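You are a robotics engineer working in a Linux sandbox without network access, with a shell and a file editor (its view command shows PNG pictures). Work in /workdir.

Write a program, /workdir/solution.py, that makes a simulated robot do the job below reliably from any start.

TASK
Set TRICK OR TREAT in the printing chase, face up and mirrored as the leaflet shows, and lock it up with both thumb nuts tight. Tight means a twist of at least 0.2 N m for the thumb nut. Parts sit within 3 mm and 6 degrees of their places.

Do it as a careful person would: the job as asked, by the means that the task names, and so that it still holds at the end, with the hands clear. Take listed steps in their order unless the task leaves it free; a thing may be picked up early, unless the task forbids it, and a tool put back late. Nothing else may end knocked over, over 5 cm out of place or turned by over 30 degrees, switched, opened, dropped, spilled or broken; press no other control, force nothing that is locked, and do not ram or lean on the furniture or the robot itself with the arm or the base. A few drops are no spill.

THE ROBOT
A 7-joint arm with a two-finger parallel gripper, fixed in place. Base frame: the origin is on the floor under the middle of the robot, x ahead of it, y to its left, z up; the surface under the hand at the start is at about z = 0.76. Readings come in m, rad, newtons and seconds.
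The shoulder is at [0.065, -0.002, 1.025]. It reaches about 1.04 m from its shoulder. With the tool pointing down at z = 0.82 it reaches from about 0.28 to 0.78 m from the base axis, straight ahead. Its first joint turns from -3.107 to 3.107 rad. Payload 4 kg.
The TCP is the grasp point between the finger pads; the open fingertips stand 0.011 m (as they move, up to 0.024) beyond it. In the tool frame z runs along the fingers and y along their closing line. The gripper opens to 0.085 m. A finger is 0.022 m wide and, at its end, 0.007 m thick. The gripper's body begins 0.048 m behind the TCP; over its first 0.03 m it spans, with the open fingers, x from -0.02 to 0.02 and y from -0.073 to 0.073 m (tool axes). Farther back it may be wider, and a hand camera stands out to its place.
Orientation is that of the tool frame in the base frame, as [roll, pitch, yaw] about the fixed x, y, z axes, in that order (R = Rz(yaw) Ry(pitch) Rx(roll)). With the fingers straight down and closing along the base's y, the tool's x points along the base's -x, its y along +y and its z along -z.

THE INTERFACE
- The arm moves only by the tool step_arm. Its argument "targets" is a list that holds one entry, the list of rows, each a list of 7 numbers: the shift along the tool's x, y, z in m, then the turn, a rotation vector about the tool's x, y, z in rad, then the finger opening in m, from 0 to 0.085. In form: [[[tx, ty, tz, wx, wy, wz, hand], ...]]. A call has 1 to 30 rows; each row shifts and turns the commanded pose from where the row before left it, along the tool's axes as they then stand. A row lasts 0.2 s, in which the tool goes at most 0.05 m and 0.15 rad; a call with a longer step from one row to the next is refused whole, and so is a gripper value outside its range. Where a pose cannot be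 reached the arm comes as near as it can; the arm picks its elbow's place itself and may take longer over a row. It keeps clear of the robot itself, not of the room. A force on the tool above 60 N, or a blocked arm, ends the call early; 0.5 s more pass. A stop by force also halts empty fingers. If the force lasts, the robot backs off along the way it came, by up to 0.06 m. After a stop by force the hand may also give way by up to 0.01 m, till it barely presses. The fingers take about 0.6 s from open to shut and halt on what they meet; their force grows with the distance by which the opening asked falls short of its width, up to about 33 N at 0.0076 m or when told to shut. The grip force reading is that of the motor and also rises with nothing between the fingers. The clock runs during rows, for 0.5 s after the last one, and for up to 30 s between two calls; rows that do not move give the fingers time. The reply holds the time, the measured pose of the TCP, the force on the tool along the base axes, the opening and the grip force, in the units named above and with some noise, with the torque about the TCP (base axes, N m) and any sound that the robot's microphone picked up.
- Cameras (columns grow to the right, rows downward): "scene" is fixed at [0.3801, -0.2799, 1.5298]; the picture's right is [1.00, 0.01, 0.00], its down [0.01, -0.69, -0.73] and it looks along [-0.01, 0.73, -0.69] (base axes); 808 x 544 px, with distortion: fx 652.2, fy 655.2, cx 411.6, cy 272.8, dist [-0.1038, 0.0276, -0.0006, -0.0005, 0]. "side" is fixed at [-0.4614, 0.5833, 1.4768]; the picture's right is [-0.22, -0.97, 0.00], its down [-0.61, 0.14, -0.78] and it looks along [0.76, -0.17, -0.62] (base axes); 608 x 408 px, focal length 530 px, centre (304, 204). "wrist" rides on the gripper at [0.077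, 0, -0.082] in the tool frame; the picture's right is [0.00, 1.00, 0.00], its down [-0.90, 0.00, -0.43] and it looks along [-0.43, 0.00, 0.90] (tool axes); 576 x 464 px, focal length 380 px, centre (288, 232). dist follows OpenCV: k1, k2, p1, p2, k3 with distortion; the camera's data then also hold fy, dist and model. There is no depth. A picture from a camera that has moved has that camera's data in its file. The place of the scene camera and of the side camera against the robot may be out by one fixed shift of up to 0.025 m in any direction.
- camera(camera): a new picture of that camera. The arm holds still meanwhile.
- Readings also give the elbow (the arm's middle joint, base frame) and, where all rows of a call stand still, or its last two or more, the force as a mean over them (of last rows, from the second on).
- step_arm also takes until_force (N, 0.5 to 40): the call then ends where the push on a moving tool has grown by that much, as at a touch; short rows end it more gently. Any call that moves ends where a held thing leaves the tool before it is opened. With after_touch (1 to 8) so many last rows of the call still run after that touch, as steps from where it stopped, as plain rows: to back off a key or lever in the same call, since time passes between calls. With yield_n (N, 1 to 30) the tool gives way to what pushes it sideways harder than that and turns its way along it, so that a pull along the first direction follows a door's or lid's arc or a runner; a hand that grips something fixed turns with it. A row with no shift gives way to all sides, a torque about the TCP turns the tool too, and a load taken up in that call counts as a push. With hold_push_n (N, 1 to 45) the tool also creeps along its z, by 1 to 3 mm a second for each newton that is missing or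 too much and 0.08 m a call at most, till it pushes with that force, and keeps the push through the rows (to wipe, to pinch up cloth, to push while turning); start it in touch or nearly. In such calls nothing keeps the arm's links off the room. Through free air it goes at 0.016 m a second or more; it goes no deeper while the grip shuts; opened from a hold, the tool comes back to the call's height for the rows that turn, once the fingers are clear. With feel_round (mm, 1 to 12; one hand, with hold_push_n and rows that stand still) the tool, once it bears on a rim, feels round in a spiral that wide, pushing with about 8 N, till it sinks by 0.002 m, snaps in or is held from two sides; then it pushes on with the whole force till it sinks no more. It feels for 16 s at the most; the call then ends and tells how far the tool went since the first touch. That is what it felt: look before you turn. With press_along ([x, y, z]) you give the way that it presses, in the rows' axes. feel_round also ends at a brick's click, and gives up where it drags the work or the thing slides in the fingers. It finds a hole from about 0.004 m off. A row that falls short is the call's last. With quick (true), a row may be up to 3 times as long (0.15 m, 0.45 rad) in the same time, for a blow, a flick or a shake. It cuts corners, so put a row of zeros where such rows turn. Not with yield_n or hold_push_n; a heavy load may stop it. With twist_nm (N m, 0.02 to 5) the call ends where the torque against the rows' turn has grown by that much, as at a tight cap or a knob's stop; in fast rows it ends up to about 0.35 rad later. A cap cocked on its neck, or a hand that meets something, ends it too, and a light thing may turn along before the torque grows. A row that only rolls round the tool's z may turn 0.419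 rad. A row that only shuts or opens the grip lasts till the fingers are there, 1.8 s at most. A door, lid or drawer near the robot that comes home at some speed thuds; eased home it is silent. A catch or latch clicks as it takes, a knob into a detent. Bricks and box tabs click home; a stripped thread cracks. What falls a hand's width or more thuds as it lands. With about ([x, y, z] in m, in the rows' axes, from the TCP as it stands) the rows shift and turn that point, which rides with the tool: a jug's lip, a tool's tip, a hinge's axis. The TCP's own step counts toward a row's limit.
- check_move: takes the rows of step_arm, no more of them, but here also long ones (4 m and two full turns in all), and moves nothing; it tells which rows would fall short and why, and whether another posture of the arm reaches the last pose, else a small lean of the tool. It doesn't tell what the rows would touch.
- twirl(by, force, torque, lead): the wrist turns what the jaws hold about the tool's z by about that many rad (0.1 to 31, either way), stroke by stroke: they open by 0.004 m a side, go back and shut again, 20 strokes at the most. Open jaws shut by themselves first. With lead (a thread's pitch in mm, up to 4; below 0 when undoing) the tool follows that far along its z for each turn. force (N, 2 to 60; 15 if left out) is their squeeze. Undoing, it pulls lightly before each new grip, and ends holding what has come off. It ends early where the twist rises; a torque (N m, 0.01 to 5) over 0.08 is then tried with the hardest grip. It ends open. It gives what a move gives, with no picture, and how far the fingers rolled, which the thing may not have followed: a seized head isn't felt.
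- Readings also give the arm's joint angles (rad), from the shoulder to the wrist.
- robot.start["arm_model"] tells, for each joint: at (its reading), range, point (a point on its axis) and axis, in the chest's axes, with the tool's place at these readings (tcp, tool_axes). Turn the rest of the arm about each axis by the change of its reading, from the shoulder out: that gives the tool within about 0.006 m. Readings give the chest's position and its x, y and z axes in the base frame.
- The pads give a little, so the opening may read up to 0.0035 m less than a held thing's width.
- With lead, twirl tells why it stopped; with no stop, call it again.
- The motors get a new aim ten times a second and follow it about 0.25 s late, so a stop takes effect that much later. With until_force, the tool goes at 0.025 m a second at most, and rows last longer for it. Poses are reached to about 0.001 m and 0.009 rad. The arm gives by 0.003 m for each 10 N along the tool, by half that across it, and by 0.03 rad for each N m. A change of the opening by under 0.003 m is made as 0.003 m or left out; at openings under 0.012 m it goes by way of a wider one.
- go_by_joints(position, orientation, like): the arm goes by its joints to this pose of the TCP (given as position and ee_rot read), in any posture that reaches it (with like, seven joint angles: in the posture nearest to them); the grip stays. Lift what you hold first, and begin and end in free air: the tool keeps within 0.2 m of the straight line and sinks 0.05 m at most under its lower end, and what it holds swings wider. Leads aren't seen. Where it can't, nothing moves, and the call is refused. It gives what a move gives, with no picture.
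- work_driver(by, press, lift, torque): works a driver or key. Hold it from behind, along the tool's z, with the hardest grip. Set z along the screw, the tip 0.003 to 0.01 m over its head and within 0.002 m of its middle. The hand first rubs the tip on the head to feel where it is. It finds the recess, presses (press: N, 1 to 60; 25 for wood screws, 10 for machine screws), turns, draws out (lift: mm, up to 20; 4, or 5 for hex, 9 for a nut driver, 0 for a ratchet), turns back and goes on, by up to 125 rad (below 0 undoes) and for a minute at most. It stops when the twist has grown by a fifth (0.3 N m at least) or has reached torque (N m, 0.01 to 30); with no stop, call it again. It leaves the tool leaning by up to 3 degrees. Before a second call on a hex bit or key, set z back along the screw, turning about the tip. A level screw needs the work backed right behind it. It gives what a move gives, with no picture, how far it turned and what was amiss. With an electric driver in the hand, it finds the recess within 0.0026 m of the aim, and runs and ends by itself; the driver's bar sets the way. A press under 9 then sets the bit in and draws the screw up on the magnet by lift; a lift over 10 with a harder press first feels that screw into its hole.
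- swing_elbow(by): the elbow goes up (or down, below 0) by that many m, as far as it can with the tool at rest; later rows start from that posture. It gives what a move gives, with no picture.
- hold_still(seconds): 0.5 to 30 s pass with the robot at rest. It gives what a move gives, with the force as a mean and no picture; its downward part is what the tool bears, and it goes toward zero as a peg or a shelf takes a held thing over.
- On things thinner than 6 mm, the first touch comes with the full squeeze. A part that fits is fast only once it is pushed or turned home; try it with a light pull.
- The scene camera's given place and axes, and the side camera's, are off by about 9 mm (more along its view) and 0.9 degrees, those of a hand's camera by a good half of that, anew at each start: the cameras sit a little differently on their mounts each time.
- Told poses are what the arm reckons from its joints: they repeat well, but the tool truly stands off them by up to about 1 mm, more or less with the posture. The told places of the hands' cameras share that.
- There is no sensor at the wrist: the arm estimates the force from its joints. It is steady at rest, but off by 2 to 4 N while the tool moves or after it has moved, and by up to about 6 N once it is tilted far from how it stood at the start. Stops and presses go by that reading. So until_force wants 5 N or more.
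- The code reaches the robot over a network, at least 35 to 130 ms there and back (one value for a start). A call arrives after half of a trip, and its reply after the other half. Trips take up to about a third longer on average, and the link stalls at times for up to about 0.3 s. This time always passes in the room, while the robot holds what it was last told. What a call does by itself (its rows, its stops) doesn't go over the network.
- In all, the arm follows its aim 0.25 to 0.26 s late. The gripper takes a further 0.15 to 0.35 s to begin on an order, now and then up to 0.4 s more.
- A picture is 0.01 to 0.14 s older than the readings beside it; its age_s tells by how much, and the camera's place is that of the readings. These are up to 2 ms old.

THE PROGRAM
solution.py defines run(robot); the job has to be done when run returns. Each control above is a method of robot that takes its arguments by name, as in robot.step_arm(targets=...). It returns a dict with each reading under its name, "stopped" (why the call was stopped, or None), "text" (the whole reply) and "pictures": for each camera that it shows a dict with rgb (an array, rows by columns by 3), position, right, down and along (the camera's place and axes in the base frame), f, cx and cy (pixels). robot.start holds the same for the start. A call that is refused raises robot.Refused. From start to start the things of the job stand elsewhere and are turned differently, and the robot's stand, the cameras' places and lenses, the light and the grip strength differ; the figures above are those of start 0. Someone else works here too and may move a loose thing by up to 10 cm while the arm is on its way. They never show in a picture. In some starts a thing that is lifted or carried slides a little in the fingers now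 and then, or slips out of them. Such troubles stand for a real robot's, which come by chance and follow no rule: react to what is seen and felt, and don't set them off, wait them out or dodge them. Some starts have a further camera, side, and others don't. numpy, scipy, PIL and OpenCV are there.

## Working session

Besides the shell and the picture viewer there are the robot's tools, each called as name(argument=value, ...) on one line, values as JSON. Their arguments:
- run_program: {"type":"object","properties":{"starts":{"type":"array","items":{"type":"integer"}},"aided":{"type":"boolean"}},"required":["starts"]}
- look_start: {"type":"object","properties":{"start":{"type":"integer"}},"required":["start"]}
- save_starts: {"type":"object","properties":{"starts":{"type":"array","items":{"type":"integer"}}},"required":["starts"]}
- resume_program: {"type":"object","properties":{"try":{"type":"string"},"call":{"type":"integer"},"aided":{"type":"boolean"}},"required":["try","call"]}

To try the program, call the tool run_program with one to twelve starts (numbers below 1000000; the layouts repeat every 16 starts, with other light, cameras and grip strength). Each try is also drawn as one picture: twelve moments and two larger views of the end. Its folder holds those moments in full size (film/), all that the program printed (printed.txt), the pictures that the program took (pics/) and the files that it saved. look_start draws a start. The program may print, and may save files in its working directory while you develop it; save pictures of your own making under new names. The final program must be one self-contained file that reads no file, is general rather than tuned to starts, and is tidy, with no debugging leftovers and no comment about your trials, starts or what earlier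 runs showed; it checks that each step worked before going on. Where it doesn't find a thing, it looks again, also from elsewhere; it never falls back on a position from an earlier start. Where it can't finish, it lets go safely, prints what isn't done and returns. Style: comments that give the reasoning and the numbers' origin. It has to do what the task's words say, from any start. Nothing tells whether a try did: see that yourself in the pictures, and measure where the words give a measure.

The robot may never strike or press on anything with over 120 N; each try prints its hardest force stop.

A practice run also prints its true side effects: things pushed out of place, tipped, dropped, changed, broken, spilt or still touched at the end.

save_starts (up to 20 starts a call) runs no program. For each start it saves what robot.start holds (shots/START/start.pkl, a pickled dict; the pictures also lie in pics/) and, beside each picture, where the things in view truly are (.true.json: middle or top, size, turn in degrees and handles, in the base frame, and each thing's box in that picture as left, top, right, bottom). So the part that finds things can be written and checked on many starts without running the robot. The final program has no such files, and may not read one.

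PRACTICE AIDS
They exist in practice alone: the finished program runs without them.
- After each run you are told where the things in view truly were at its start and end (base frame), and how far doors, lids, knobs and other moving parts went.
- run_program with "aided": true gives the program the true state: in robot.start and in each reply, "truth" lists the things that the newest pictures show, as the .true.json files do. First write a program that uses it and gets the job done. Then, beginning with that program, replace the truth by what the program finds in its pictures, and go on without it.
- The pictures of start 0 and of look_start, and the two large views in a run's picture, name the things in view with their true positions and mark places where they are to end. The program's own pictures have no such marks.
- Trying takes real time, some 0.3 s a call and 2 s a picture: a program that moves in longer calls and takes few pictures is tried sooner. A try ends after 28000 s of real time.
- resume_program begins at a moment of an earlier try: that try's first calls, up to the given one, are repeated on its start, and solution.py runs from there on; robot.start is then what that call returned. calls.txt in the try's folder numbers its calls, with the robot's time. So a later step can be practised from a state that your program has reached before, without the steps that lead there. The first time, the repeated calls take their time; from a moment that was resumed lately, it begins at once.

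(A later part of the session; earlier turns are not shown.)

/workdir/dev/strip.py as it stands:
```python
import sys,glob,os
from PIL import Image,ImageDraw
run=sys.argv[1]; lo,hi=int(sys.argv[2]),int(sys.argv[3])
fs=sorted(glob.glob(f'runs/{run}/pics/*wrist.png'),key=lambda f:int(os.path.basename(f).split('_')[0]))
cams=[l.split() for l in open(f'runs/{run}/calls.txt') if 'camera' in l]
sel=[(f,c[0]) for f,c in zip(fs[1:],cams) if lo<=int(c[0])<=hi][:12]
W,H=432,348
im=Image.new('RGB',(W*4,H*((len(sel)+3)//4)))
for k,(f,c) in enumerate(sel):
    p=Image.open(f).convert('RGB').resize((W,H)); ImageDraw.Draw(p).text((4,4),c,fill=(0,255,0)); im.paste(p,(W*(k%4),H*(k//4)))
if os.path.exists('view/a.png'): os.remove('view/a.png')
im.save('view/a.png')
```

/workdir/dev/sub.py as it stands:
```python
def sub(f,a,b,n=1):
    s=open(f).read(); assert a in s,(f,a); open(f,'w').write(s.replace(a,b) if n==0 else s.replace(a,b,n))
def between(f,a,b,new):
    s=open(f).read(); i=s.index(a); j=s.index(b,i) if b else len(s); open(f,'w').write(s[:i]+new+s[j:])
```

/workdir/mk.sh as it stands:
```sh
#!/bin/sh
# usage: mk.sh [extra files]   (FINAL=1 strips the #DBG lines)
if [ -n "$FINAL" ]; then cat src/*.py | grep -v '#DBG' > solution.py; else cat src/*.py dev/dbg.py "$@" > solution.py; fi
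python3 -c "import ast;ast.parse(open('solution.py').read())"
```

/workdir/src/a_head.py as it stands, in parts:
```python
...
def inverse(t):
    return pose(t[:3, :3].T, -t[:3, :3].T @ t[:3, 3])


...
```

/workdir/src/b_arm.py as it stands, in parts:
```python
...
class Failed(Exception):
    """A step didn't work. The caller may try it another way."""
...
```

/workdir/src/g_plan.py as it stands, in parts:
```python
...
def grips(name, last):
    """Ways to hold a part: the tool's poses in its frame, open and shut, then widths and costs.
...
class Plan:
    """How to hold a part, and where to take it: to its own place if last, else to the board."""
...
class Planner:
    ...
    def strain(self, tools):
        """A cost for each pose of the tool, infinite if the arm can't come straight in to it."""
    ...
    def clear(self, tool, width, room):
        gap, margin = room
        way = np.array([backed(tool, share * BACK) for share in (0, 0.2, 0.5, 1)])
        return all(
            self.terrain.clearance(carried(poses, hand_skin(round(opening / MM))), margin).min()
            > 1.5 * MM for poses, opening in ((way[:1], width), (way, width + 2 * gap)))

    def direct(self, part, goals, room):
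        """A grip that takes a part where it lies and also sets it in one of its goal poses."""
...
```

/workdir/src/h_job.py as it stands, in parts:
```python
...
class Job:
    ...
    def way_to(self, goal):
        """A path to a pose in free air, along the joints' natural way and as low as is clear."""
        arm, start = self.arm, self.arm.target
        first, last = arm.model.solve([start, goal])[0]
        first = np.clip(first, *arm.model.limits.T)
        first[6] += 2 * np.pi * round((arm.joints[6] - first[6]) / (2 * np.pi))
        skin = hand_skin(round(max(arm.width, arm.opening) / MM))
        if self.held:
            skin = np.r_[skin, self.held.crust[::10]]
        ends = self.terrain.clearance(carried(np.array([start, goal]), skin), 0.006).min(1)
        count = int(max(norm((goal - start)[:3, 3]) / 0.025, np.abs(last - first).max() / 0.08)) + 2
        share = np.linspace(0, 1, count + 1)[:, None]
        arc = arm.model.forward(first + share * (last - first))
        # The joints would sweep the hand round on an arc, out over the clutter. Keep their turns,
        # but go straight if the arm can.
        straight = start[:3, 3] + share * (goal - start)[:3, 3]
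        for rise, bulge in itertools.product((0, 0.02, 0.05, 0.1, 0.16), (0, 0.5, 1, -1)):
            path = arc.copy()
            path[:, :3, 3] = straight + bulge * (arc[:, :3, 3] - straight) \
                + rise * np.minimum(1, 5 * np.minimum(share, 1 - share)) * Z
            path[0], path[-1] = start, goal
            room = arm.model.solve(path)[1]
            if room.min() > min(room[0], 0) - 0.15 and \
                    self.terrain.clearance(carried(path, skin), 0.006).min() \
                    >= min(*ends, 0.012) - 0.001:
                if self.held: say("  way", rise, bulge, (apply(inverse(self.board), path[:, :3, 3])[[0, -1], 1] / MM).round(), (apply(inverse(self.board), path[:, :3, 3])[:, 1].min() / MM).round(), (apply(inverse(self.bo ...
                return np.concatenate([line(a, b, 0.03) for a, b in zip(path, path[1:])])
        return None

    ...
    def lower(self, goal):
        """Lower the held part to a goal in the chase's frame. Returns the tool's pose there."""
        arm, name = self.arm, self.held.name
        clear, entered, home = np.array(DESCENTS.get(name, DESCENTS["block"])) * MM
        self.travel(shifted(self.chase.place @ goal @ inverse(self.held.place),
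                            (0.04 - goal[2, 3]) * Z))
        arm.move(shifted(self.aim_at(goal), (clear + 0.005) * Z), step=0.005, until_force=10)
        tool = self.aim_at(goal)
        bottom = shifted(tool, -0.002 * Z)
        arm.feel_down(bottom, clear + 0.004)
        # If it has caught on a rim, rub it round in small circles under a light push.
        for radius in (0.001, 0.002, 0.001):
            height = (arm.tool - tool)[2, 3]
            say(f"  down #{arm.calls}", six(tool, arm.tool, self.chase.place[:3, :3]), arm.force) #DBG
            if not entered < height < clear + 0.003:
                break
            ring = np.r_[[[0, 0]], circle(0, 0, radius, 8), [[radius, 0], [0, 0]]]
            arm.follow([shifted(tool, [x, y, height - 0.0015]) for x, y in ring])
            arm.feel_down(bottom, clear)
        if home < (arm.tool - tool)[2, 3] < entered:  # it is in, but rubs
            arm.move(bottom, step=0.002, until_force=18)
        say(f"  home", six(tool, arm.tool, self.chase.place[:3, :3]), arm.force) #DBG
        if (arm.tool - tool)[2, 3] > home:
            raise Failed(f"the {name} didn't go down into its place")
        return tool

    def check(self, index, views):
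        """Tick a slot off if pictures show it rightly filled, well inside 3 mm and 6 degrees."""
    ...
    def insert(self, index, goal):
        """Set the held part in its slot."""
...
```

```bash
cd /workdir && python3 - <<'E'
import sys; sys.path.insert(0,'dev')
from sub import *
between('src/g_plan.py','''    def direct(self, part, goals, room):''','''    @functools.cached_property
    def spots''','''    def direct(self, part, goals, room):
        """A grip that takes a part where it lies and also sets it in one of its goal poses.

        Whichever way round the part goes in, the hand has to end in a pose that suits the first.
        """
        holds, _, widths, costs = grips(part.name, True)
        ends = goals[0] @ holds
        costs = costs + self.strain(ends) \\
            + [self.strain(part.place @ inverse(goal) @ ends) for goal in goals]
        for choice in np.argsort(costs, axis=None)[:np.isfinite(costs).sum()]:
            way, k = divmod(choice, len(ends))
            hold = inverse(goals[way]) @ ends[k]
            if self.clear(part.place @ hold, widths[k], room):
                return Plan(hold, hold, widths[k], widths[k] + 2 * room[0], goals[way], True)
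        return None

''')
E
grep -B8 -A8 "FAILED the fingers shut" runs/034_start412/log.txt | cut -c1-200; echo; grep -B12 -A8 "FAILED the nut has" runs/034_start301/log.txt | cut -c1-200
```

```text
  part [-0.48  0.21 18.1   0.16 -0.06 -0.02] room 2.3
  down #219 [-0.44  0.22 -0.79  0.08 -0.04 -0.09] [-0.5 -2.2 -0.1]
  home [-0.44  0.22 -0.79  0.08 -0.04 -0.09] [-0.5 -2.2 -0.1]
  slid [ 0.66  0.03  0.01  0.14 -0.27 -0.15] [-1.  -5.6 -0.8]
  chase 0.7 [ 0.12 -0.07 -0.    0.   -0.    0.04]
  set I I 0.79 [ 0.59  0.44  0.03 -0.   -0.01  0.12]
-- done 5 #225
pick R lean 0 last True tilt 0 t=421 #232 seen R 0.85 [-0.15  0.76 -0.05  0.07 -0.02  0.25]
FAILED the fingers shut to 20 mm, not 30 #236 t=426
found: [('R', 0.83, 0)] at 1 spots #253 t=457
stock: dropped []
found: [] at 24 spots #268 t=476
stock: missing []
  chase 0.73 [ 0.01  0.15 -0.   -0.    0.   -0.05]
  set bar bar 0.87 [-0.34 -0.34 -0.13 -0.02 -0.01  0.05]
  set bar bar 0.92 [-0.08  0.18 -0.17  0.01  0.   -0.19]
  set K K 0.83 [ 0.55 -0.25  0.1   0.01  0.01 -0.12]

  way 0 0 [ 94. -46.] -46.0 96.0
  in hand 0.51 [-0.97 -0.14 -0.01 -0.02  0.01 -0.  ] or 0.65 [-4.65 -0.84  0.73 -0.18 -1.82 -0.  ]
  SLID
  chase 0.74 [-0.09  0.25 -0.    0.    0.    0.08]
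  part [-3.75  2.83 27.33  0.58  1.78 -0.02] room 7.6
  in hand 0.61 [-0.01 -0.15 -0.    0.   -0.    0.  ] or 0.61 [-0.01 -0.15 -0.    0.   -0.    0.  ]
  chase 0.78 [-0.1   0.42 -0.   -0.   -0.   -0.08]
  part [ 0.4   0.27 13.26  0.12  0.06  0.01] room 7.6
  down #806 [-0.29 -0.57 -1.74 -0.04 -0.04  0.  ] [-0.3 -0.6  0.1]
  home [-0.29 -0.57 -1.74 -0.04 -0.04  0.  ] [-0.3 -0.6  0.1]
  twirl #807 0.3 2.5 None
  on stud 0.24 [ 0.06 -0.06  5.56  0.78  0.56 -0.  ]
FAILED the nut has come off its stud #808 t=1692
found: [('nut', 0.79, 90)] at 1 spots #821 t=1712
pick nut lean 90 last False tilt 39 t=1734 #826 seen nut 0.85 [ 0.74  0.05  0.08  0.04 -0.   -0.16]
  width 25.9 of 25.4 [-0.47  0.03 -0.   -0.21  0.03 -0.01] [ 1.1  0.2 -1.6]
  way 0 0 [-70. -64.] -70.0 107.0
  in hand 0.95 [ 0.07 -0.04  0.01 -0.   -0.   -0.01] or 0.95 [ 0.07 -0.04  0.01 -0.   -0.   -0.01]
  down [ 0.33  0.83  0.65  0.14 -0.31  0.1 ] [ 2.5 -2.4  5.8]
-- done 18 #842
found: [('nut', 0.88, 0)] at 1 spots #854 t=1787
```

```bash
cd /workdir && export OMP_NUM_THREADS=1 OPENCV_FOR_THREADS_NUM=1; python3 - <<'E'
import glob,re
out=[]
for r in sorted(glob.glob('runs/03[04]_start*')+glob.glob('runs/027_start*')):
    L=open(r+'/log.txt').read().split('\n')
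    for i,l in enumerate(L):
        if l.startswith('  twirl') and ' 2.5 ' in l or l.startswith('  twirl') and L[i-1].startswith('  home'):
            if L[i-1].startswith('  home'):
                z=float(re.findall(r'-?\d+\.?\d*',L[i-1])[2]); slid=any('SLID' in x for x in L[i-12:i])
                out.append((round(z,1),'S' if slid else '',L[i+1].split()[2] if 'on stud' in L[i+1] else '?'))
print(sorted(out))
E
python3 dev/strip.py 034_start301 785 812
```

```text
[(-1.7, 'S', '0.24'), (4.5, '', '0.8'), (4.5, '', '0.8'), (4.6, 'S', '0.78'), (4.7, '', '0.69'), (4.8, '', '0.84'), (5.0, '', '0.83'), (5.0, '', '0.85'), (5.1, '', '0.87'), (5.1, 'S', '0.86'), (5.2, '', '0.83'), (5.2, '', '0.86'), (5.3, '', '0.81'), (5.3, '', '0.83'), (5.3, 'S', '0.85'), (5.4, '', '0.83'), (5.4, '', '0.83'), (5.5, '', '0.82'), (5.5, '', '0.85'), (5.6, '', '0.83'), (5.6, '', '0.85'), (5.7, '', '0.83'), (5.7, '', '0.86'), (5.7, '', '0.86'), (5.7, 'S', '0.85'), (5.8, '', '0.8'), (5.8, '', '0.81'), (5.8, '', '0.81'), (5.8, '', '0.82'), (5.8, '', '0.82'), (5.8, '', '0.82'), (5.8, '', '0.83'), (5.8, '', '0.85'), (5.8, '', '0.85'), (5.8, '', '0.85'), (5.8, '', '0.88'), (5.9, '', '0.81'), (5.9, '', '0.83'), (5.9, '', '0.84'), (5.9, '', '0.84'), (6.0, '', '0.81'), (6.0, '', '0.86'), (6.0, '', '0.87'), (6.0, '', '0.89'), (6.1, '', '0.84'), (6.2, '', '0.8'), (6.2, '', '0.82'), (6.2, '', '0.83'), (6.2, '', '0.84'), (6.2, '', '0.86'), (6.2, '', '0.86'), (6.2, '', '0.87'), (6.2, '', '0.87'), (6.4, '', '0.84'), (6.5, '', '0.88'), (6.6, '', '0.83'), (6.6, '', '0.83'), (6.6, '', '0.85'), (6.6, '', '0.85'), (6.6, '', '0.89'), (6.7, '', '0.81'), (6.7, '', '0.88'), (6.8, '', '0.88'), (6.9, '', '0.77'), (6.9, '', '0.8'), (6.9, '', '0.82'), (7.1, '', '0.8'), (7.1, '', '0.86'), (7.2, '', '0.84'), (7.3, '', '0.84'),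 (7.7, '', '0.84')]
```

View /workdir/view/a.png

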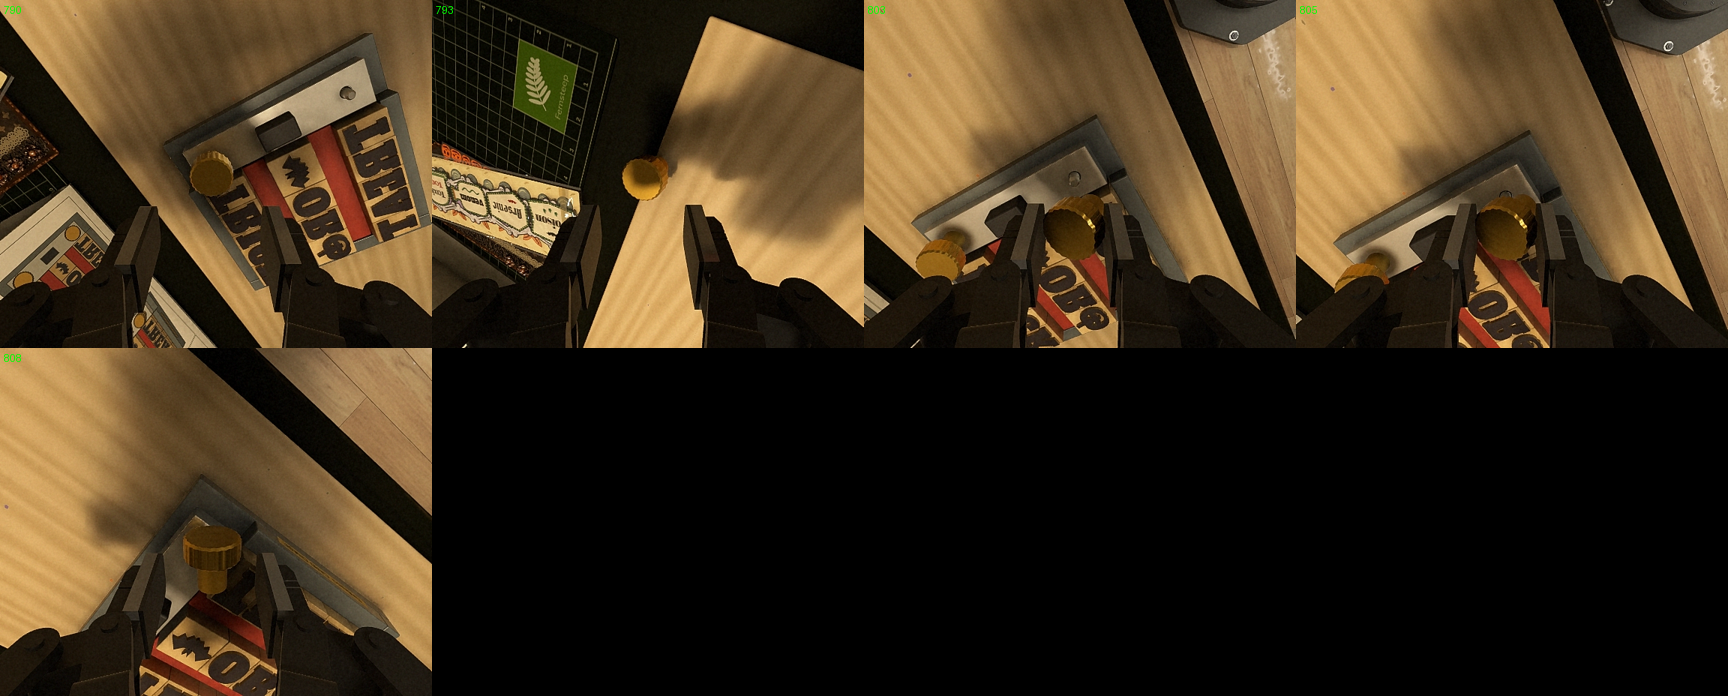

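```bash
cd /workdir && python3 - <<'E'
import sys; sys.path.insert(0,'dev')
from sub import *
f='src/h_job.py'
sub(f,'''            raise Failed(f"the {name} didn't go down into its place")
''','''            raise Failed(f"the {name} didn't go down into its place")
        if name == "nut" and (arm.tool - tool)[2, 3] < entered / 2:
            raise Failed("the nut has missed its stud")
''')
sub(f,'''            path[:, :3, 3] = straight + bulge * (arc[:, :3, 3] - straight) \\
''','''            path[:, :3, 3] = straight + bulge * (arc[:, :3, 3] - straight) * [1, 1, bulge > 0] \\
''')
sub(f,'''        # The joints would sweep the hand round on an arc, out over the clutter. Keep their turns,
        # but go straight if the arm can.
''','''        # The joints would sweep the hand round on an arc, out over the clutter. Keep their turns,
        # but go straight if the arm can, or else bend the way outwards or inwards.
''')
E
./mk.sh && cp -r src bak/src_035 && awk 'length>100 && !/#DBG/' src/*.py
```

```text
(no output)
```

run_program(starts=[1325,1421,1514,1605,1696,1793,1890,1992,2091,2191,2292,2398], aided=false)

```text
start 1325: the program ran to its end; ended at 1715 s after 719 calls; force stops 0; side effects: none; picture: runs/035_start1325/film.png
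truly, at the start (base frame, m): spacing bar middle [0.588, 0.146, 0.772], turned 122.0 degrees; spacing bar middle [0.685, 0.271, 0.773], turned -9.0 degrees; wood letter block middle [0.261, 0.555, 0.778], turned 95.0 degrees; wood letter block middle [0.466, 0.494, 0.778], turned 72.0 degrees; wood letter block middle [0.309, 0.663, 0.778], turned 37.0 degrees; wood letter block middle [0.515, 0.45, 0.778], turned -43.0 degrees; wood letter block middle [0.455, 0.558, 0.77], turned 49.0 degrees; pumpkin block middle [0.482, 0.348, 0.778], turned -3.0 degrees; wood letter block middle [0.148, 0.587, 0.778], turned -12.0 degrees; wood letter block middle [0.441, 0.276, 0.778], turned 27.0 degrees; bat block middle [0.309, 0.6, 0.778], turned -45.0 degrees; wood letter block middle [0.156, 0.831, 0.772], turned -176.0 degrees; wood letter block middle [0.212, 0.446, 0.778], turned -120.0 degrees; wood letter block middle [0.581, 0.415, 0.772], turned -108.0 degrees; wood letter block middle [0.073, 0.602, 0.778], turned 8.0 degrees; wood letter block middle [0.412, 0.571, 0.776], turned 143.0 degrees
truly, at the end (base frame, m): spacing bar middle [0.357, 0.491, 0.78], turned 135.0 degrees; spacing bar middle [0.324, 0.458, 0.78], turned -45.0 degrees; wood letter block middle [0.346, 0.534, 0.788], turned -45.0 degrees; wood letter block middle [0.361, 0.519, 0.788], turned -45.0 degrees; wood letter block middle [0.373, 0.507, 0.788], turned 135.0 degrees; wood letter block middle [0.331, 0.485, 0.788], turned -45.0 degrees; wood letter block middle [0.335, 0.413, 0.788], turned -44.0 degrees; pumpkin block middle [0.314, 0.501, 0.788], turned -45.0 degrees; wood letter block middle [0.386, 0.495, 0.788], turned -45.0 degrees; wood letter block middle [0.347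, 0.469, 0.788], turned -45.0 degrees; bat block middle [0.365, 0.45, 0.788], turned -45.0 degrees; wood letter block middle [0.401, 0.48, 0.788], turned -45.0 degrees; wood letter block middle [0.294, 0.455, 0.788], turned -45.0 degrees; wood letter block middle [0.307, 0.442, 0.788], turned -44.0 degrees; wood letter block middle [0.32, 0.428, 0.788], turned -44.0 degrees; wood letter block middle [0.279, 0.469, 0.788], turned -45.0 degrees
Trying again: the R isn't lying as it was.
The forme is set and locked up.

start 1421: the program ran to its end; ended at 1776 s after 746 calls; force stops 0; side effects: none; picture: runs/035_start1421/film.png
truly, at the start (base frame, m): spacing bar middle [0.588, 0.146, 0.772], turned 122.0 degrees; spacing bar middle [0.685, 0.271, 0.773], turned -9.0 degrees; wood letter block middle [0.261, 0.555, 0.778], turned 95.0 degrees; wood letter block middle [0.466, 0.494, 0.778], turned 72.0 degrees; wood letter block middle [0.309, 0.663, 0.778], turned 37.0 degrees; wood letter block middle [0.515, 0.45, 0.778], turned -43.0 degrees; wood letter block middle [0.455, 0.558, 0.77], turned 49.0 degrees; pumpkin block middle [0.482, 0.348, 0.778], turned -3.0 degrees; wood letter block middle [0.148, 0.587, 0.778], turned -12.0 degrees; wood letter block middle [0.441, 0.276, 0.778], turned 27.0 degrees; bat block middle [0.309, 0.6, 0.778], turned -45.0 degrees; wood letter block middle [0.156, 0.831, 0.772], turned -176.0 degrees; wood letter block middle [0.212, 0.446, 0.778], turned -120.0 degrees; wood letter block middle [0.581, 0.415, 0.772], turned -108.0 degrees; wood letter block middle [0.073, 0.602, 0.778], turned 8.0 degrees; wood letter block middle [0.412, 0.571, 0.776], turned 143.0 degrees
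truly, at the end (base frame, m): spacing bar middle [0.357, 0.49, 0.78], turned -45.0 degrees; spacing bar middle [0.324, 0.456, 0.78], turned -45.0 degrees; wood letter block middle [0.347, 0.533, 0.788], turned -45.0 degrees; wood letter block middle [0.362, 0.518, 0.788], turned -45.0 degrees; wood letter block middle [0.373, 0.506, 0.788], turned -45.0 degrees; wood letter block middle [0.33, 0.483, 0.788], turned -45.0 degrees; wood letter block middle [0.334, 0.412, 0.788], turned -45.0 degrees; pumpkin block middle [0.314, 0.5, 0.788], turned -45.0 degrees; wood letter block middle [0.386, 0.493, 0.788], turned -45.0 degrees; wood letter block middle [0.346, 0.467, 0.788], turned -45.0 degrees; bat block middle [0.365, 0.449, 0.788], turned -45.0 degrees; wood letter block middle [0.401, 0.478, 0.788], turned -45.0 degrees; wood letter block middle [0.293, 0.454, 0.788], turned -45.0 degrees; wood letter block middle [0.306, 0.44, 0.788], turned -45.0 degrees; wood letter block middle [0.32, 0.427, 0.788], turned -45.0 degrees; wood letter block middle [0.279, 0.468, 0.788], turned -45.0 degrees
Trying again: the fingers shut to 20 mm, not 30.
The forme is set and locked up.

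start 1514: the program ran to its end; ended at 1829 s after 751 calls; force stops 0; side effects: none; picture: runs/035_start1514/film.png
truly, at the start (base frame, m): spacing bar middle [0.391, 0.311, 0.773], turned 28.0 degrees; spacing bar middle [0.532, 0.352, 0.773], turned -58.0 degrees; wood letter block middle [0.265, 0.376, 0.776], turned 125.0 degrees; wood letter block middle [0.203, 0.566, 0.778], turned 11.0 degrees; wood letter block middle [0.215, 0.677, 0.778], turned 113.0 degrees; wood letter block middle [0.635, 0.367, 0.772], turned -170.0 degrees; wood letter block middle [0.424, 0.593, 0.77], turned -134.0 degrees; pumpkin block middle [0.595, 0.214, 0.772], turned 42.0 degrees; wood letter block middle [0.042, 0.804, 0.772], turned -10.0 degrees; wood letter block middle [0.496, 0.436, 0.778], turned -68.0 degrees; bat block middle [0.229, 0.756, 0.776], turned -84.0 degrees; wood letter block middle [0.187, 0.467, 0.778], turned 113.0 degrees; wood letter block middle [0.098, 0.648, 0.778], turned -104.0 degrees; wood letter block middle [0.505, 0.312, 0.778], turned -110.0 degrees; wood letter block middle [0.043, 0.634, 0.778], turned 126.0 degrees; wood letter block middle [0.456, 0.212, 0.778], turned 56.0 degrees
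truly, at the end (base frame, m): spacing bar middle [0.288, 0.492, 0.78], turned -45.0 degrees; spacing bar middle [0.321, 0.525, 0.78], turned 135.0 degrees; wood letter block middle [0.311, 0.569, 0.788], turned -45.0 degrees; wood letter block middle [0.326, 0.554, 0.788], turned -45.0 degrees; wood letter block middle [0.338, 0.542, 0.788], turned 135.0 degrees; wood letter block middle [0.294, 0.519, 0.788], turned -45.0 degrees; wood letter block middle [0.298, 0.448, 0.788], turned -45.0 degrees; pumpkin block middle [0.278, 0.535, 0.788], turned -45.0 degrees; wood letter block middle [0.283, 0.463, 0.788], turned -45.0 degrees; wood letter block middle [0.31, 0.503, 0.788], turned 135.0 degrees; bat block middle [0.329, 0.484, 0.788], turned -46.0 degrees; wood letter block middle [0.243, 0.504, 0.788], turned -45.0 degrees; wood letter block middle [0.257, 0.49, 0.788], turned -45.0 degrees; wood letter block middle [0.27, 0.476, 0.788], turned -45.0 degrees; wood letter block middle [0.35, 0.529, 0.788], turned -45.0 degrees; wood letter block middle [0.365, 0.514, 0.788], turned -45.0 degrees
Trying again: the part slipped out of the fingers.
The forme is set and locked up.

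start 1605: the program ran to its end; ended at 1569 s after 647 calls; force stops 0; side effects: none; picture: runs/035_start1605/film.png
truly, at the start (base frame, m): spacing bar middle [0.62, -0.346, 0.773], turned -94.0 degrees; spacing bar middle [0.688, -0.326, 0.773], turned -58.0 degrees; wood letter block middle [0.517, 0.148, 0.778], turned 160.0 degrees; wood letter block middle [0.61, 0.234, 0.778], turned -92.0 degrees; wood letter block middle [0.455, 0.078, 0.776], turned -131.0 degrees; wood letter block middle [0.534, -0.432, 0.772], turned -50.0 degrees; wood letter block middle [0.697, 0.126, 0.776], turned -73.0 degrees; pumpkin block middle [0.623, -0.232, 0.778], turned 63.0 degrees; wood letter block middle [0.506, 0.094, 0.778], turned 106.0 degrees; wood letter block middle [0.544, -0.378, 0.778], turned -162.0 degrees; bat block middle [0.526, 0.403, 0.772], turned -6.0 degrees; wood letter block middle [0.679, 0.326, 0.778], turned -80.0 degrees; wood letter block middle [0.709, 0.286, 0.772], turned 69.0 degrees; wood letter block middle [0.633, -0.115, 0.778], turned 103.0 degrees; wood letter block middle [0.701, 0.398, 0.772], turned 148.0 degrees; wood letter block middle [0.481, -0.12, 0.778], turned -74.0 degrees
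truly, at the end (base frame, m): spacing bar middle [0.6, -0.005, 0.78], turned -89.0 degrees; spacing bar middle [0.553, -0.006, 0.78], turned 91.0 degrees; wood letter block middle [0.623, 0.033, 0.788], turned -89.0 degrees; wood letter block middle [0.623, 0.012, 0.788], turned -89.0 degrees; wood letter block middle [0.623, -0.005, 0.788], turned -90.0 degrees; wood letter block middle [0.623, -0.023, 0.788], turned -90.0 degrees; wood letter block middle [0.53, -0.045, 0.788], turned -89.0 degrees; pumpkin block middle [0.576, 0.032, 0.788], turned -89.0 degrees; wood letter block middle [0.576, 0.009, 0.788], turned -89.0 degrees; wood letter block middle [0.576, -0.014, 0.788], turned 91.0 degrees; bat block middle [0.576, -0.04, 0.788], turned -89.0 degrees; wood letter block middle [0.529, 0.034, 0.788], turned -89.0 degrees; wood letter block middle [0.529, 0.014, 0.788], turned -89.0 degrees; wood letter block middle [0.529, -0.005, 0.788], turned -89.0 degrees; wood letter block middle [0.529, -0.024, 0.788], turned -89.0 degrees; wood letter block middle [0.624, -0.044, 0.788], turned -90.0 degrees
The forme is set and locked up.

start 1696: the program ran to its end; ended at 1415 s after 580 calls; force stops 0; side effects: none; picture: runs/035_start1696/film.png
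truly, at the start (base frame, m): spacing bar middle [0.571, 0.183, 0.773], turned 46.0 degrees; spacing bar middle [0.669, 0.326, 0.772], turned 88.0 degrees; wood letter block middle [0.421, 0.57, 0.775], turned -168.0 degrees; wood letter block middle [0.146, 0.544, 0.778], turned -103.0 degrees; wood letter block middle [0.232, 0.574, 0.778], turned 101.0 degrees; wood letter block middle [0.51, 0.377, 0.778], turned 65.0 degrees; wood letter block middle [0.293, 0.371, 0.778], turned -144.0 degrees; pumpkin block middle [0.523, 0.224, 0.778], turned 164.0 degrees; wood letter block middle [0.088, 0.554, 0.776], turned 128.0 degrees; wood letter block middle [0.223, 0.511, 0.778], turned 50.0 degrees; bat block middle [0.498, 0.469, 0.778], turned 62.0 degrees; wood letter block middle [0.074, 0.758, 0.772], turned -63.0 degrees; wood letter block middle [0.273, 0.673, 0.778], turned -8.0 degrees; wood letter block middle [0.607, 0.256, 0.778], turned 21.0 degrees; wood letter block middle [0.2, 0.444, 0.777], turned -72.0 degrees; wood letter block middle [0.556, 0.352, 0.778], turned 143.0 degrees
truly, at the end (base frame, m): spacing bar middle [0.356, 0.49, 0.78], turned -45.0 degrees; spacing bar middle [0.324, 0.457, 0.78], turned 135.0 degrees; wood letter block middle [0.346, 0.533, 0.788], turned -45.0 degrees; wood letter block middle [0.361, 0.518, 0.788], turned -45.0 degrees; wood letter block middle [0.373, 0.506, 0.788], turned 135.0 degrees; wood letter block middle [0.386, 0.494, 0.788], turned -45.0 degrees; wood letter block middle [0.334, 0.412, 0.788], turned -45.0 degrees; pumpkin block middle [0.314, 0.5, 0.788], turned -45.0 degrees; wood letter block middle [0.319, 0.427, 0.788], turned -45.0 degrees; wood letter block middle [0.346,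 0.467, 0.788], turned -45.0 degrees; bat block middle [0.364, 0.449, 0.788], turned -45.0 degrees; wood letter block middle [0.4, 0.479, 0.788], turned -45.0 degrees; wood letter block middle [0.293, 0.454, 0.788], turned -45.0 degrees; wood letter block middle [0.306, 0.441, 0.788], turned -45.0 degrees; wood letter block middle [0.33, 0.483, 0.788], turned -45.0 degrees; wood letter block middle [0.278, 0.468, 0.788], turned -45.0 degrees
Trying again: the R isn't lying as it was.
The forme is set and locked up.

start 1793: the program ran to its end; ended at 1670 s after 705 calls; force stops 0; side effects: none; picture: runs/035_start1793/film.png
truly, at the start (base frame, m): spacing bar middle [0.443, 0.328, 0.773], turned 27.0 degrees; spacing bar middle [0.523, 0.2, 0.773], turned 143.0 degrees; wood letter block middle [0.221, 0.551, 0.778], turned 58.0 degrees; wood letter block middle [0.325, 0.734, 0.776], turned -78.0 degrees; wood letter block middle [0.372, 0.351, 0.778], turned -117.0 degrees; wood letter block middle [0.524, 0.377, 0.778], turned 153.0 degrees; wood letter block middle [0.478, 0.436, 0.778], turned 95.0 degrees; pumpkin block middle [0.638, 0.37, 0.778], turned 98.0 degrees; wood letter block middle [0.158, 0.687, 0.778], turned 42.0 degrees; wood letter block middle [0.297, 0.61, 0.778], turned -65.0 degrees; bat block middle [0.463, 0.589, 0.777], turned -22.0 degrees; wood letter block middle [0.266, 0.48, 0.778], turned 40.0 degrees; wood letter block middle [0.257, 0.716, 0.778], turned -19.0 degrees; wood letter block middle [0.717, 0.23, 0.772], turned -90.0 degrees; wood letter block middle [0.157, 0.821, 0.772], turned -56.0 degrees; wood letter block middle [0.393, 0.637, 0.778], turned -52.0 degrees
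truly, at the end (base frame, m): spacing bar middle [0.392, 0.525, 0.78], turned -45.0 degrees; spacing bar middle [0.358, 0.493, 0.78], turned -45.0 degrees; wood letter block middle [0.381, 0.569, 0.788], turned -45.0 degrees; wood letter block middle [0.396, 0.553, 0.788], turned -45.0 degrees; wood letter block middle [0.408, 0.542, 0.788], turned 135.0 degrees; wood letter block middle [0.365, 0.519, 0.788], turned -45.0 degrees; wood letter block middle [0.313, 0.505, 0.788], turned -45.0 degrees; pumpkin block middle [0.348, 0.536, 0.788], turned -45.0 degrees; wood letter block middle [0.421, 0.529, 0.788], turned -45.0 degrees; wood letter block middle [0.381, 0.503, 0.788], turned 135.0 degrees; bat block middle [0.399, 0.484, 0.788], turned -45.0 degrees; wood letter block middle [0.435, 0.514, 0.788], turned -46.0 degrees; wood letter block middle [0.328, 0.49, 0.788], turned -45.0 degrees; wood letter block middle [0.34, 0.476, 0.788], turned -45.0 degrees; wood letter block middle [0.354, 0.463, 0.788], turned -45.0 degrees; wood letter block middle [0.369, 0.449, 0.788], turned -45.0 degrees
Trying again: the fingers shut to 6 mm, not 16.
Trying again: the part slipped out of the fingers.
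The forme is set and locked up.

start 1890: the program ran to its end; ended at 1357 s after 547 calls; force stops 0; side effects: none; picture: runs/035_start1890/film.png
truly, at the start (base frame, m): spacing bar middle [0.667, 0.318, 0.772], turned 158.0 degrees; spacing bar middle [0.485, 0.224, 0.773], turned 135.0 degrees; wood letter block middle [0.267, 0.48, 0.778], turned 16.0 degrees; wood letter block middle [0.109, 0.659, 0.778], turned 147.0 degrees; wood letter block middle [0.208, 0.461, 0.778], turned 180.0 degrees; wood letter block middle [0.542, 0.247, 0.778], turned -69.0 degrees; wood letter block middle [0.443, 0.527, 0.778], turned 167.0 degrees; pumpkin block middle [0.272, 0.366, 0.775], turned -142.0 degrees; wood letter block middle [0.044, 0.665, 0.772], turned -53.0 degrees; wood letter block middle [0.673, 0.185, 0.776], turned 22.0 degrees; bat block middle [0.274, 0.591, 0.778], turned -103.0 degrees; wood letter block middle [0.069, 0.711, 0.772], turned 149.0 degrees; wood letter block middle [0.27, 0.662, 0.778], turned -126.0 degrees; wood letter block middle [0.423, 0.295, 0.778], turned 107.0 degrees; wood letter block middle [0.282, 0.719, 0.772], turned -64.0 degrees; wood letter block middle [0.377, 0.591, 0.778], turned 102.0 degrees
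truly, at the end (base frame, m): spacing bar middle [0.358, 0.422, 0.78], turned 135.0 degrees; spacing bar middle [0.391, 0.455, 0.78], turned 135.0 degrees; wood letter block middle [0.38, 0.498, 0.788], turned -45.0 degrees; wood letter block middle [0.395, 0.483, 0.788], turned -45.0 degrees; wood letter block middle [0.408, 0.472, 0.788], turned 136.0 degrees; wood letter block middle [0.365, 0.449, 0.788], turned -45.0 degrees; wood letter block middle [0.313, 0.434, 0.788], turned -45.0 degrees; pumpkin block middle [0.348, 0.465, 0.788], turned -45.0 degrees; wood letter block middle [0.42, 0.459, 0.788], turned -44.0 degrees; wood letter block middle [0.381, 0.433, 0.788], turned 135.0 degrees; bat block middle [0.399, 0.414, 0.788], turned -45.0 degrees; wood letter block middle [0.435, 0.444, 0.788], turned -45.0 degrees; wood letter block middle [0.328, 0.42, 0.788], turned -45.0 degrees; wood letter block middle [0.341, 0.406, 0.788], turned -45.0 degrees; wood letter block middle [0.354, 0.393, 0.788], turned -45.0 degrees; wood letter block middle [0.369, 0.378, 0.788], turned -45.0 degrees
The forme is set and locked up.

start 1992: the program ran to its end; ended at 1619 s after 655 calls; force stops 0; side effects: none; picture: runs/035_start1992/film.png
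truly, at the start (base frame, m): spacing bar middle [0.58, -0.15, 0.773], turned -90.0 degrees; spacing bar middle [0.656, -0.197, 0.773], turned -151.0 degrees; wood letter block middle [0.703, 0.322, 0.775], turned -126.0 degrees; wood letter block middle [0.52, 0.318, 0.778], turned 3.0 degrees; wood letter block middle [0.703, 0.451, 0.772], turned 20.0 degrees; wood letter block middle [0.577, -0.058, 0.778], turned 67.0 degrees; wood letter block middle [0.702, 0.143, 0.775], turned -94.0 degrees; pumpkin block middle [0.684, -0.129, 0.778], turned -82.0 degrees; wood letter block middle [0.571, 0.328, 0.778], turned 74.0 degrees; wood letter block middle [0.562, -0.238, 0.778], turned -143.0 degrees; bat block middle [0.697, 0.064, 0.776], turned -100.0 degrees; wood letter block middle [0.622, 0.379, 0.778], turned -42.0 degrees; wood letter block middle [0.474, 0.307, 0.778], turned 118.0 degrees; wood letter block middle [0.462, -0.151, 0.778], turned -160.0 degrees; wood letter block middle [0.609, 0.541, 0.772], turned -35.0 degrees; wood letter block middle [0.544, -0.116, 0.778], turned -26.0 degrees
truly, at the end (base frame, m): spacing bar middle [0.599, 0.144, 0.78], turned 89.0 degrees; spacing bar middle [0.552, 0.145, 0.78], turned 90.0 degrees; wood letter block middle [0.622, 0.182, 0.788], turned -91.0 degrees; wood letter block middle [0.622, 0.161, 0.788], turned -91.0 degrees; wood letter block middle [0.622, 0.144, 0.788], turned 89.0 degrees; wood letter block middle [0.622, 0.126, 0.788], turned -91.0 degrees; wood letter block middle [0.528, 0.106, 0.788], turned -90.0 degrees; pumpkin block middle [0.575, 0.182, 0.788], turned -90.0 degrees; wood letter block middle [0.575, 0.159, 0.788], turned -90.0 degrees; wood letter block middle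 [0.575, 0.136, 0.788], turned -90.0 degrees; bat block middle [0.575, 0.11, 0.788], turned -90.0 degrees; wood letter block middle [0.528, 0.185, 0.788], turned -90.0 degrees; wood letter block middle [0.528, 0.165, 0.788], turned -90.0 degrees; wood letter block middle [0.528, 0.146, 0.788], turned -90.0 degrees; wood letter block middle [0.529, 0.127, 0.788], turned -90.0 degrees; wood letter block middle [0.621, 0.105, 0.788], turned -91.0 degrees
The forme is set and locked up.

start 2091: the program ran to its end; ended at 1456 s after 595 calls; force stops 0; side effects: none; picture: runs/035_start2091/film.png
truly, at the start (base frame, m): spacing bar middle [0.577, -0.068, 0.773], turned 9.0 degrees; spacing bar middle [0.672, -0.052, 0.773], turned -98.0 degrees; wood letter block middle [0.466, 0.183, 0.778], turned 158.0 degrees; wood letter block middle [0.467, 0.443, 0.778], turned -173.0 degrees; wood letter block middle [0.515, 0.559, 0.775], turned -28.0 degrees; wood letter block middle [0.456, -0.034, 0.777], turned -137.0 degrees; wood letter block middle [0.57, 0.297, 0.778], turned 158.0 degrees; pumpkin block middle [0.588, -0.005, 0.778], turned 20.0 degrees; wood letter block middle [0.455, 0.4, 0.776], turned 86.0 degrees; wood letter block middle [0.688, 0.235, 0.778], turned -168.0 degrees; bat block middle [0.63, 0.071, 0.778], turned -110.0 degrees; wood letter block middle [0.618, 0.398, 0.778], turned 0.0 degrees; wood letter block middle [0.698, 0.379, 0.776], turned -121.0 degrees; wood letter block middle [0.682, -0.183, 0.778], turned -80.0 degrees; wood letter block middle [0.461, 0.091, 0.778], turned 66.0 degrees; wood letter block middle [0.58, 0.053, 0.778], turned -76.0 degrees
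truly, at the end (base frame, m): spacing bar middle [0.599, 0.194, 0.78], turned -90.0 degrees; spacing bar middle [0.552, 0.194, 0.78], turned -90.0 degrees; wood letter block middle [0.622, 0.232, 0.788], turned -90.0 degrees; wood letter block middle [0.622, 0.211, 0.788], turned -90.0 degrees; wood letter block middle [0.622, 0.194, 0.788], turned 90.0 degrees; wood letter block middle [0.576, 0.208, 0.788], turned -90.0 degrees; wood letter block middle [0.529, 0.234, 0.788], turned -90.0 degrees; pumpkin block middle [0.576, 0.232, 0.788], turned -90.0 degrees; wood letter block middle [0.529, 0.176, 0.788], turned -90.0 degrees; wood letter block middle [0.576, 0.186, 0.788], turned -90.0 degrees; bat block middle [0.575, 0.16, 0.788], turned -90.0 degrees; wood letter block middle [0.622, 0.155, 0.788], turned -90.0 degrees; wood letter block middle [0.529, 0.214, 0.788], turned -90.0 degrees; wood letter block middle [0.529, 0.195, 0.788], turned -90.0 degrees; wood letter block middle [0.622, 0.176, 0.788], turned -90.0 degrees; wood letter block middle [0.528, 0.155, 0.788], turned -90.0 degrees
The forme is set and locked up.

start 2191: the program ran to its end; ended at 1668 s after 694 calls; force stops 0; side effects: none; picture: runs/035_start2191/film.png
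truly, at the start (base frame, m): spacing bar middle [0.72, 0.187, 0.773], turned 119.0 degrees; spacing bar middle [0.686, 0.298, 0.773], turned 36.0 degrees; wood letter block middle [0.388, 0.597, 0.776], turned 112.0 degrees; wood letter block middle [0.331, 0.564, 0.778], turned -53.0 degrees; wood letter block middle [0.45, 0.237, 0.778], turned -38.0 degrees; wood letter block middle [0.567, 0.404, 0.778], turned 94.0 degrees; wood letter block middle [0.532, 0.457, 0.775], turned -30.0 degrees; pumpkin block middle [0.438, 0.55, 0.776], turned 63.0 degrees; wood letter block middle [0.251, 0.7, 0.778], turned 117.0 degrees; wood letter block middle [0.744, 0.242, 0.776], turned 3.0 degrees; bat block middle [0.306, 0.603, 0.778], turned -122.0 degrees; wood letter block middle [0.266, 0.448, 0.778], turned -15.0 degrees; wood letter block middle [0.189, 0.517, 0.778], turned 43.0 degrees; wood letter block middle [0.54, 0.328, 0.778], turned 179.0 degrees; wood letter block middle [0.474, 0.512, 0.776], turned -53.0 degrees; wood letter block middle [0.304, 0.338, 0.776], turned 128.0 degrees
truly, at the end (base frame, m): spacing bar middle [0.428, 0.418, 0.78], turned -45.0 degrees; spacing bar middle [0.395, 0.385, 0.78], turned 135.0 degrees; wood letter block middle [0.418, 0.462, 0.788], turned -45.0 degrees; wood letter block middle [0.433, 0.446, 0.788], turned -45.0 degrees; wood letter block middle [0.445, 0.435, 0.788], turned 135.0 degrees; wood letter block middle [0.402, 0.412, 0.788], turned -45.0 degrees; wood letter block middle [0.406, 0.341, 0.788], turned -44.0 degrees; pumpkin block middle [0.385, 0.428, 0.788], turned -45.0 degrees; wood letter block middle [0.457, 0.421, 0.788], turned -45.0 degrees; wood letter block middle [0.418,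 0.396, 0.788], turned 135.0 degrees; bat block middle [0.436, 0.377, 0.788], turned -45.0 degrees; wood letter block middle [0.472, 0.406, 0.788], turned -45.0 degrees; wood letter block middle [0.365, 0.383, 0.788], turned -45.0 degrees; wood letter block middle [0.378, 0.37, 0.788], turned -45.0 degrees; wood letter block middle [0.391, 0.356, 0.788], turned -45.0 degrees; wood letter block middle [0.35, 0.398, 0.788], turned -45.0 degrees
The forme is set and locked up.

start 2292: the program ran to its end; ended at 2405 s after 1048 calls; force stops 0; side effects: none; picture: runs/035_start2292/film.png
truly, at the start (base frame, m): spacing bar middle [0.689, -0.063, 0.773], turned -180.0 degrees; spacing bar middle [0.806, 0.048, 0.773], turned 101.0 degrees; wood letter block middle [0.261, 0.388, 0.778], turned 137.0 degrees; wood letter block middle [0.532, 0.321, 0.778], turned -67.0 degrees; wood letter block middle [0.34, 0.557, 0.772], turned 105.0 degrees; wood letter block middle [0.906, 0.007, 0.776], turned 141.0 degrees; wood letter block middle [0.367, 0.274, 0.778], turned 67.0 degrees; pumpkin block middle [0.689, 0.056, 0.778], turned 73.0 degrees; wood letter block middle [0.482, 0.418, 0.778], turned -140.0 degrees; wood letter block middle [0.761, -0.033, 0.778], turned 9.0 degrees; bat block middle [0.687, 0.224, 0.777], turned -114.0 degrees; wood letter block middle [0.394, 0.487, 0.778], turned -157.0 degrees; wood letter block middle [0.601, 0.313, 0.776], turned -28.0 degrees; wood letter block middle [0.823, -0.102, 0.775], turned 23.0 degrees; wood letter block middle [0.219, 0.413, 0.772], turned -33.0 degrees; wood letter block middle [0.482, 0.271, 0.778], turned 170.0 degrees
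truly, at the end (base frame, m): spacing bar middle [0.569, 0.208, 0.78], turned 135.0 degrees; spacing bar middle [0.536, 0.175, 0.78], turned -45.0 degrees; wood letter block middle [0.559, 0.252, 0.788], turned -45.0 degrees; wood letter block middle [0.574, 0.236, 0.788], turned -45.0 degrees; wood letter block middle [0.585, 0.225, 0.788], turned -45.0 degrees; wood letter block middle [0.532, 0.145, 0.788], turned -44.0 degrees; wood letter block middle [0.613, 0.197, 0.788], turned -45.0 degrees; pumpkin block middle [0.526, 0.218, 0.788], turned -45.0 degrees; wood letter block middle [0.543, 0.202, 0.788], turned -45.0 degrees; wood letter block middle [0.559, 0.186, 0.788], turned -45.0 degrees; bat block middle [0.577, 0.167, 0.788], turned -45.0 degrees; wood letter block middle [0.491, 0.187, 0.788], turned -45.0 degrees; wood letter block middle [0.506, 0.172, 0.788], turned -45.0 degrees; wood letter block middle [0.519, 0.159, 0.788], turned -45.0 degrees; wood letter block middle [0.598, 0.212, 0.788], turned -45.0 degrees; wood letter block middle [0.547, 0.13, 0.788], turned -44.0 degrees
Trying again: the pumpkin isn't lying as it was.
Trying again: the pumpkin doesn't sit right.
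Trying again: the part slipped out of the fingers.
Trying again: the part slipped out of the fingers.
Trying again: the part slipped out of the fingers.
The forme is set and locked up.

start 2398: the program ran to its end; ended at 1820 s after 769 calls; force stops 0; side effects: none; picture: runs/035_start2398/film.png
truly, at the start (base frame, m): spacing bar middle [0.628, 0.204, 0.772], turned 17.0 degrees; spacing bar middle [0.425, 0.301, 0.773], turned -40.0 degrees; wood letter block middle [0.371, 0.366, 0.778], turned 66.0 degrees; wood letter block middle [0.12, 0.75, 0.778], turned -77.0 degrees; wood letter block middle [0.404, 0.658, 0.775], turned -49.0 degrees; wood letter block middle [0.533, 0.375, 0.778], turned 10.0 degrees; wood letter block middle [0.225, 0.844, 0.774], turned -154.0 degrees; pumpkin block middle [0.621, 0.356, 0.778], turned -70.0 degrees; wood letter block middle [0.171, 0.665, 0.778], turned -96.0 degrees; wood letter block middle [0.687, 0.349, 0.778], turned -21.0 degrees; bat block middle [0.246, 0.539, 0.778], turned 156.0 degrees; wood letter block middle [0.286, 0.735, 0.778], turned -5.0 degrees; wood letter block middle [0.562, 0.511, 0.773], turned -146.0 degrees; wood letter block middle [0.713, 0.267, 0.772], turned 75.0 degrees; wood letter block middle [0.109, 0.648, 0.778], turned 67.0 degrees; wood letter block middle [0.438, 0.405, 0.778], turned 151.0 degrees
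truly, at the end (base frame, m): spacing bar middle [0.359, 0.492, 0.78], turned -45.0 degrees; spacing bar middle [0.392, 0.526, 0.78], turned 135.0 degrees; wood letter block middle [0.381, 0.569, 0.788], turned -45.0 degrees; wood letter block middle [0.396, 0.554, 0.788], turned -45.0 degrees; wood letter block middle [0.408, 0.542, 0.788], turned 135.0 degrees; wood letter block middle [0.365, 0.519, 0.788], turned -45.0 degrees; wood letter block middle [0.369, 0.448, 0.788], turned -45.0 degrees; pumpkin block middle [0.348, 0.536, 0.788], turned -45.0 degrees; wood letter block middle [0.354, 0.463, 0.788], turned -45.0 degrees; wood letter block middle [0.381, 0.503, 0.788], turned 135.0 degrees; bat block middle [0.399, 0.485, 0.788], turned -45.0 degrees; wood letter block middle [0.314, 0.505, 0.788], turned -45.0 degrees; wood letter block middle [0.328, 0.49, 0.788], turned -45.0 degrees; wood letter block middle [0.341, 0.477, 0.788], turned -45.0 degrees; wood letter block middle [0.421, 0.529, 0.788], turned -45.0 degrees; wood letter block middle [0.435, 0.514, 0.788], turned -45.0 degrees
The forme is set and locked up.
```

```bash
cd /workdir; grep -B16 -A5 "FAILED the pumpkin doesn" runs/035_start2292/log.txt | cut -c1-200; for r in runs/035_start*; do grep -A12 "^pick I .*last True" $r/log.txt | grep "room" | head -1 | awk '{printf "%s; ", $NF}'; done; echo; cat runs/035_start*/log.txt | grep room | awk '{print $NF}' | sort -n | head -12 | tr '\n' ' '; cat runs/035_start*/log.txt | grep "  way" | awk '{print $2,$3}' | sort | uniq -c;  cat runs/035_start*/log.txt | grep "  way" | awk '{print $NF}' | sort -n | tail -5
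```

```text
pick pumpkin lean 0 last True tilt 6 t=628 #341 seen pumpkin 0.83 [ 0.25  0.5  -0.08  0.03 -0.02  0.43]
  width 30.0 of 30.0 [-0.57  0.31  0.29  0.22  0.09 -0.06] [ 0.9 -1.4  2. ]
  way 0 0 [-86.   0.] -86.0 95.0
  in hand 0.54 [ 2.14  0.18  0.02  0.03 -0.    0.07] or 0.54 [ 2.14  0.18  0.02  0.03 -0.    0.07]
  chase 0.74 [ 0.1   0.2   0.   -0.    0.    0.03]
  part [-2.55  0.28 39.61 -0.09  0.06 -0.25] room 2.1
  in hand 0.58 [-0.01 -0.    0.01 -0.01  0.01  0.03] or 0.58 [-0.01 -0.    0.01 -0.01  0.01  0.03]
  chase 0.74 [ 0.24 -0.07  0.   -0.    0.    0.01]
  part [ 0.07 -0.52 17.38 -0.13  0.09 -0.29] room 2.1
   stop step_arm stopped in row 12: the force on the tool changed by as much as was asked; the commanded pose now lies on the row's line, as far along as the tool got [1.9 0.  1.7]
  down #356 [ 0.39  0.05  3.38 -0.1   0.09  0.15] [1.9 0.  1.7]
  home [ 0.39  0.05  3.38 -0.1   0.09  0.15] [1.9 0.  1.7]
  slid [ 1.06  0.97  3.37  0.03 -0.08  0.05] [ 2.5 -3.4  5.7]
   resync [ 1.28 -0.04  0.92  0.12  0.09  0.16]
  chase 0.67 [-0.08  0.04 -0.   -0.    0.    0.03]
  set pumpkin pumpkin 0.84 [ 3.45  0.5   0.05 -0.01 -0.01  0.52]
FAILED the pumpkin doesn't sit right #362 t=666
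found: [('pumpkin', 0.79, 0)] at 1 spots #380 t=698
pick pumpkin lean 0 last True tilt 0 t=714 #387 seen pumpkin 0.84 [ 0.29  0.25  0.12 -0.04 -0.02  0.01]
  width 30.0 of 30.0 [-0.34  0.25  0.17  0.08  0.03 -0.03] [ 1.  -0.6  1.4]
  way 0 0 [1. 1.] 1.0 104.0
  in hand 0.56 [-0.37 -0.06 -0.01 -0.03  0.02  0.13] or 0.56 [-0.37 -0.06 -0.01 -0.03  0.02  0.13]
1.3; 1.8; 2.3; 2.4; 2.9; 2.3; 3.5; 2.6; 2.3; 1.9; 2.0; 2.6; 
1.1 1.1 1.1 1.1 1.2 1.2 1.2 1.2 1.2 1.2 1.3 1.3       1 0 -1
    255 0 0
      3 0 1
      1 0.02 -1
     14 0.02 0
      1 0.02 0.5
105.0
110.0
111.0
116.0
117.0
```

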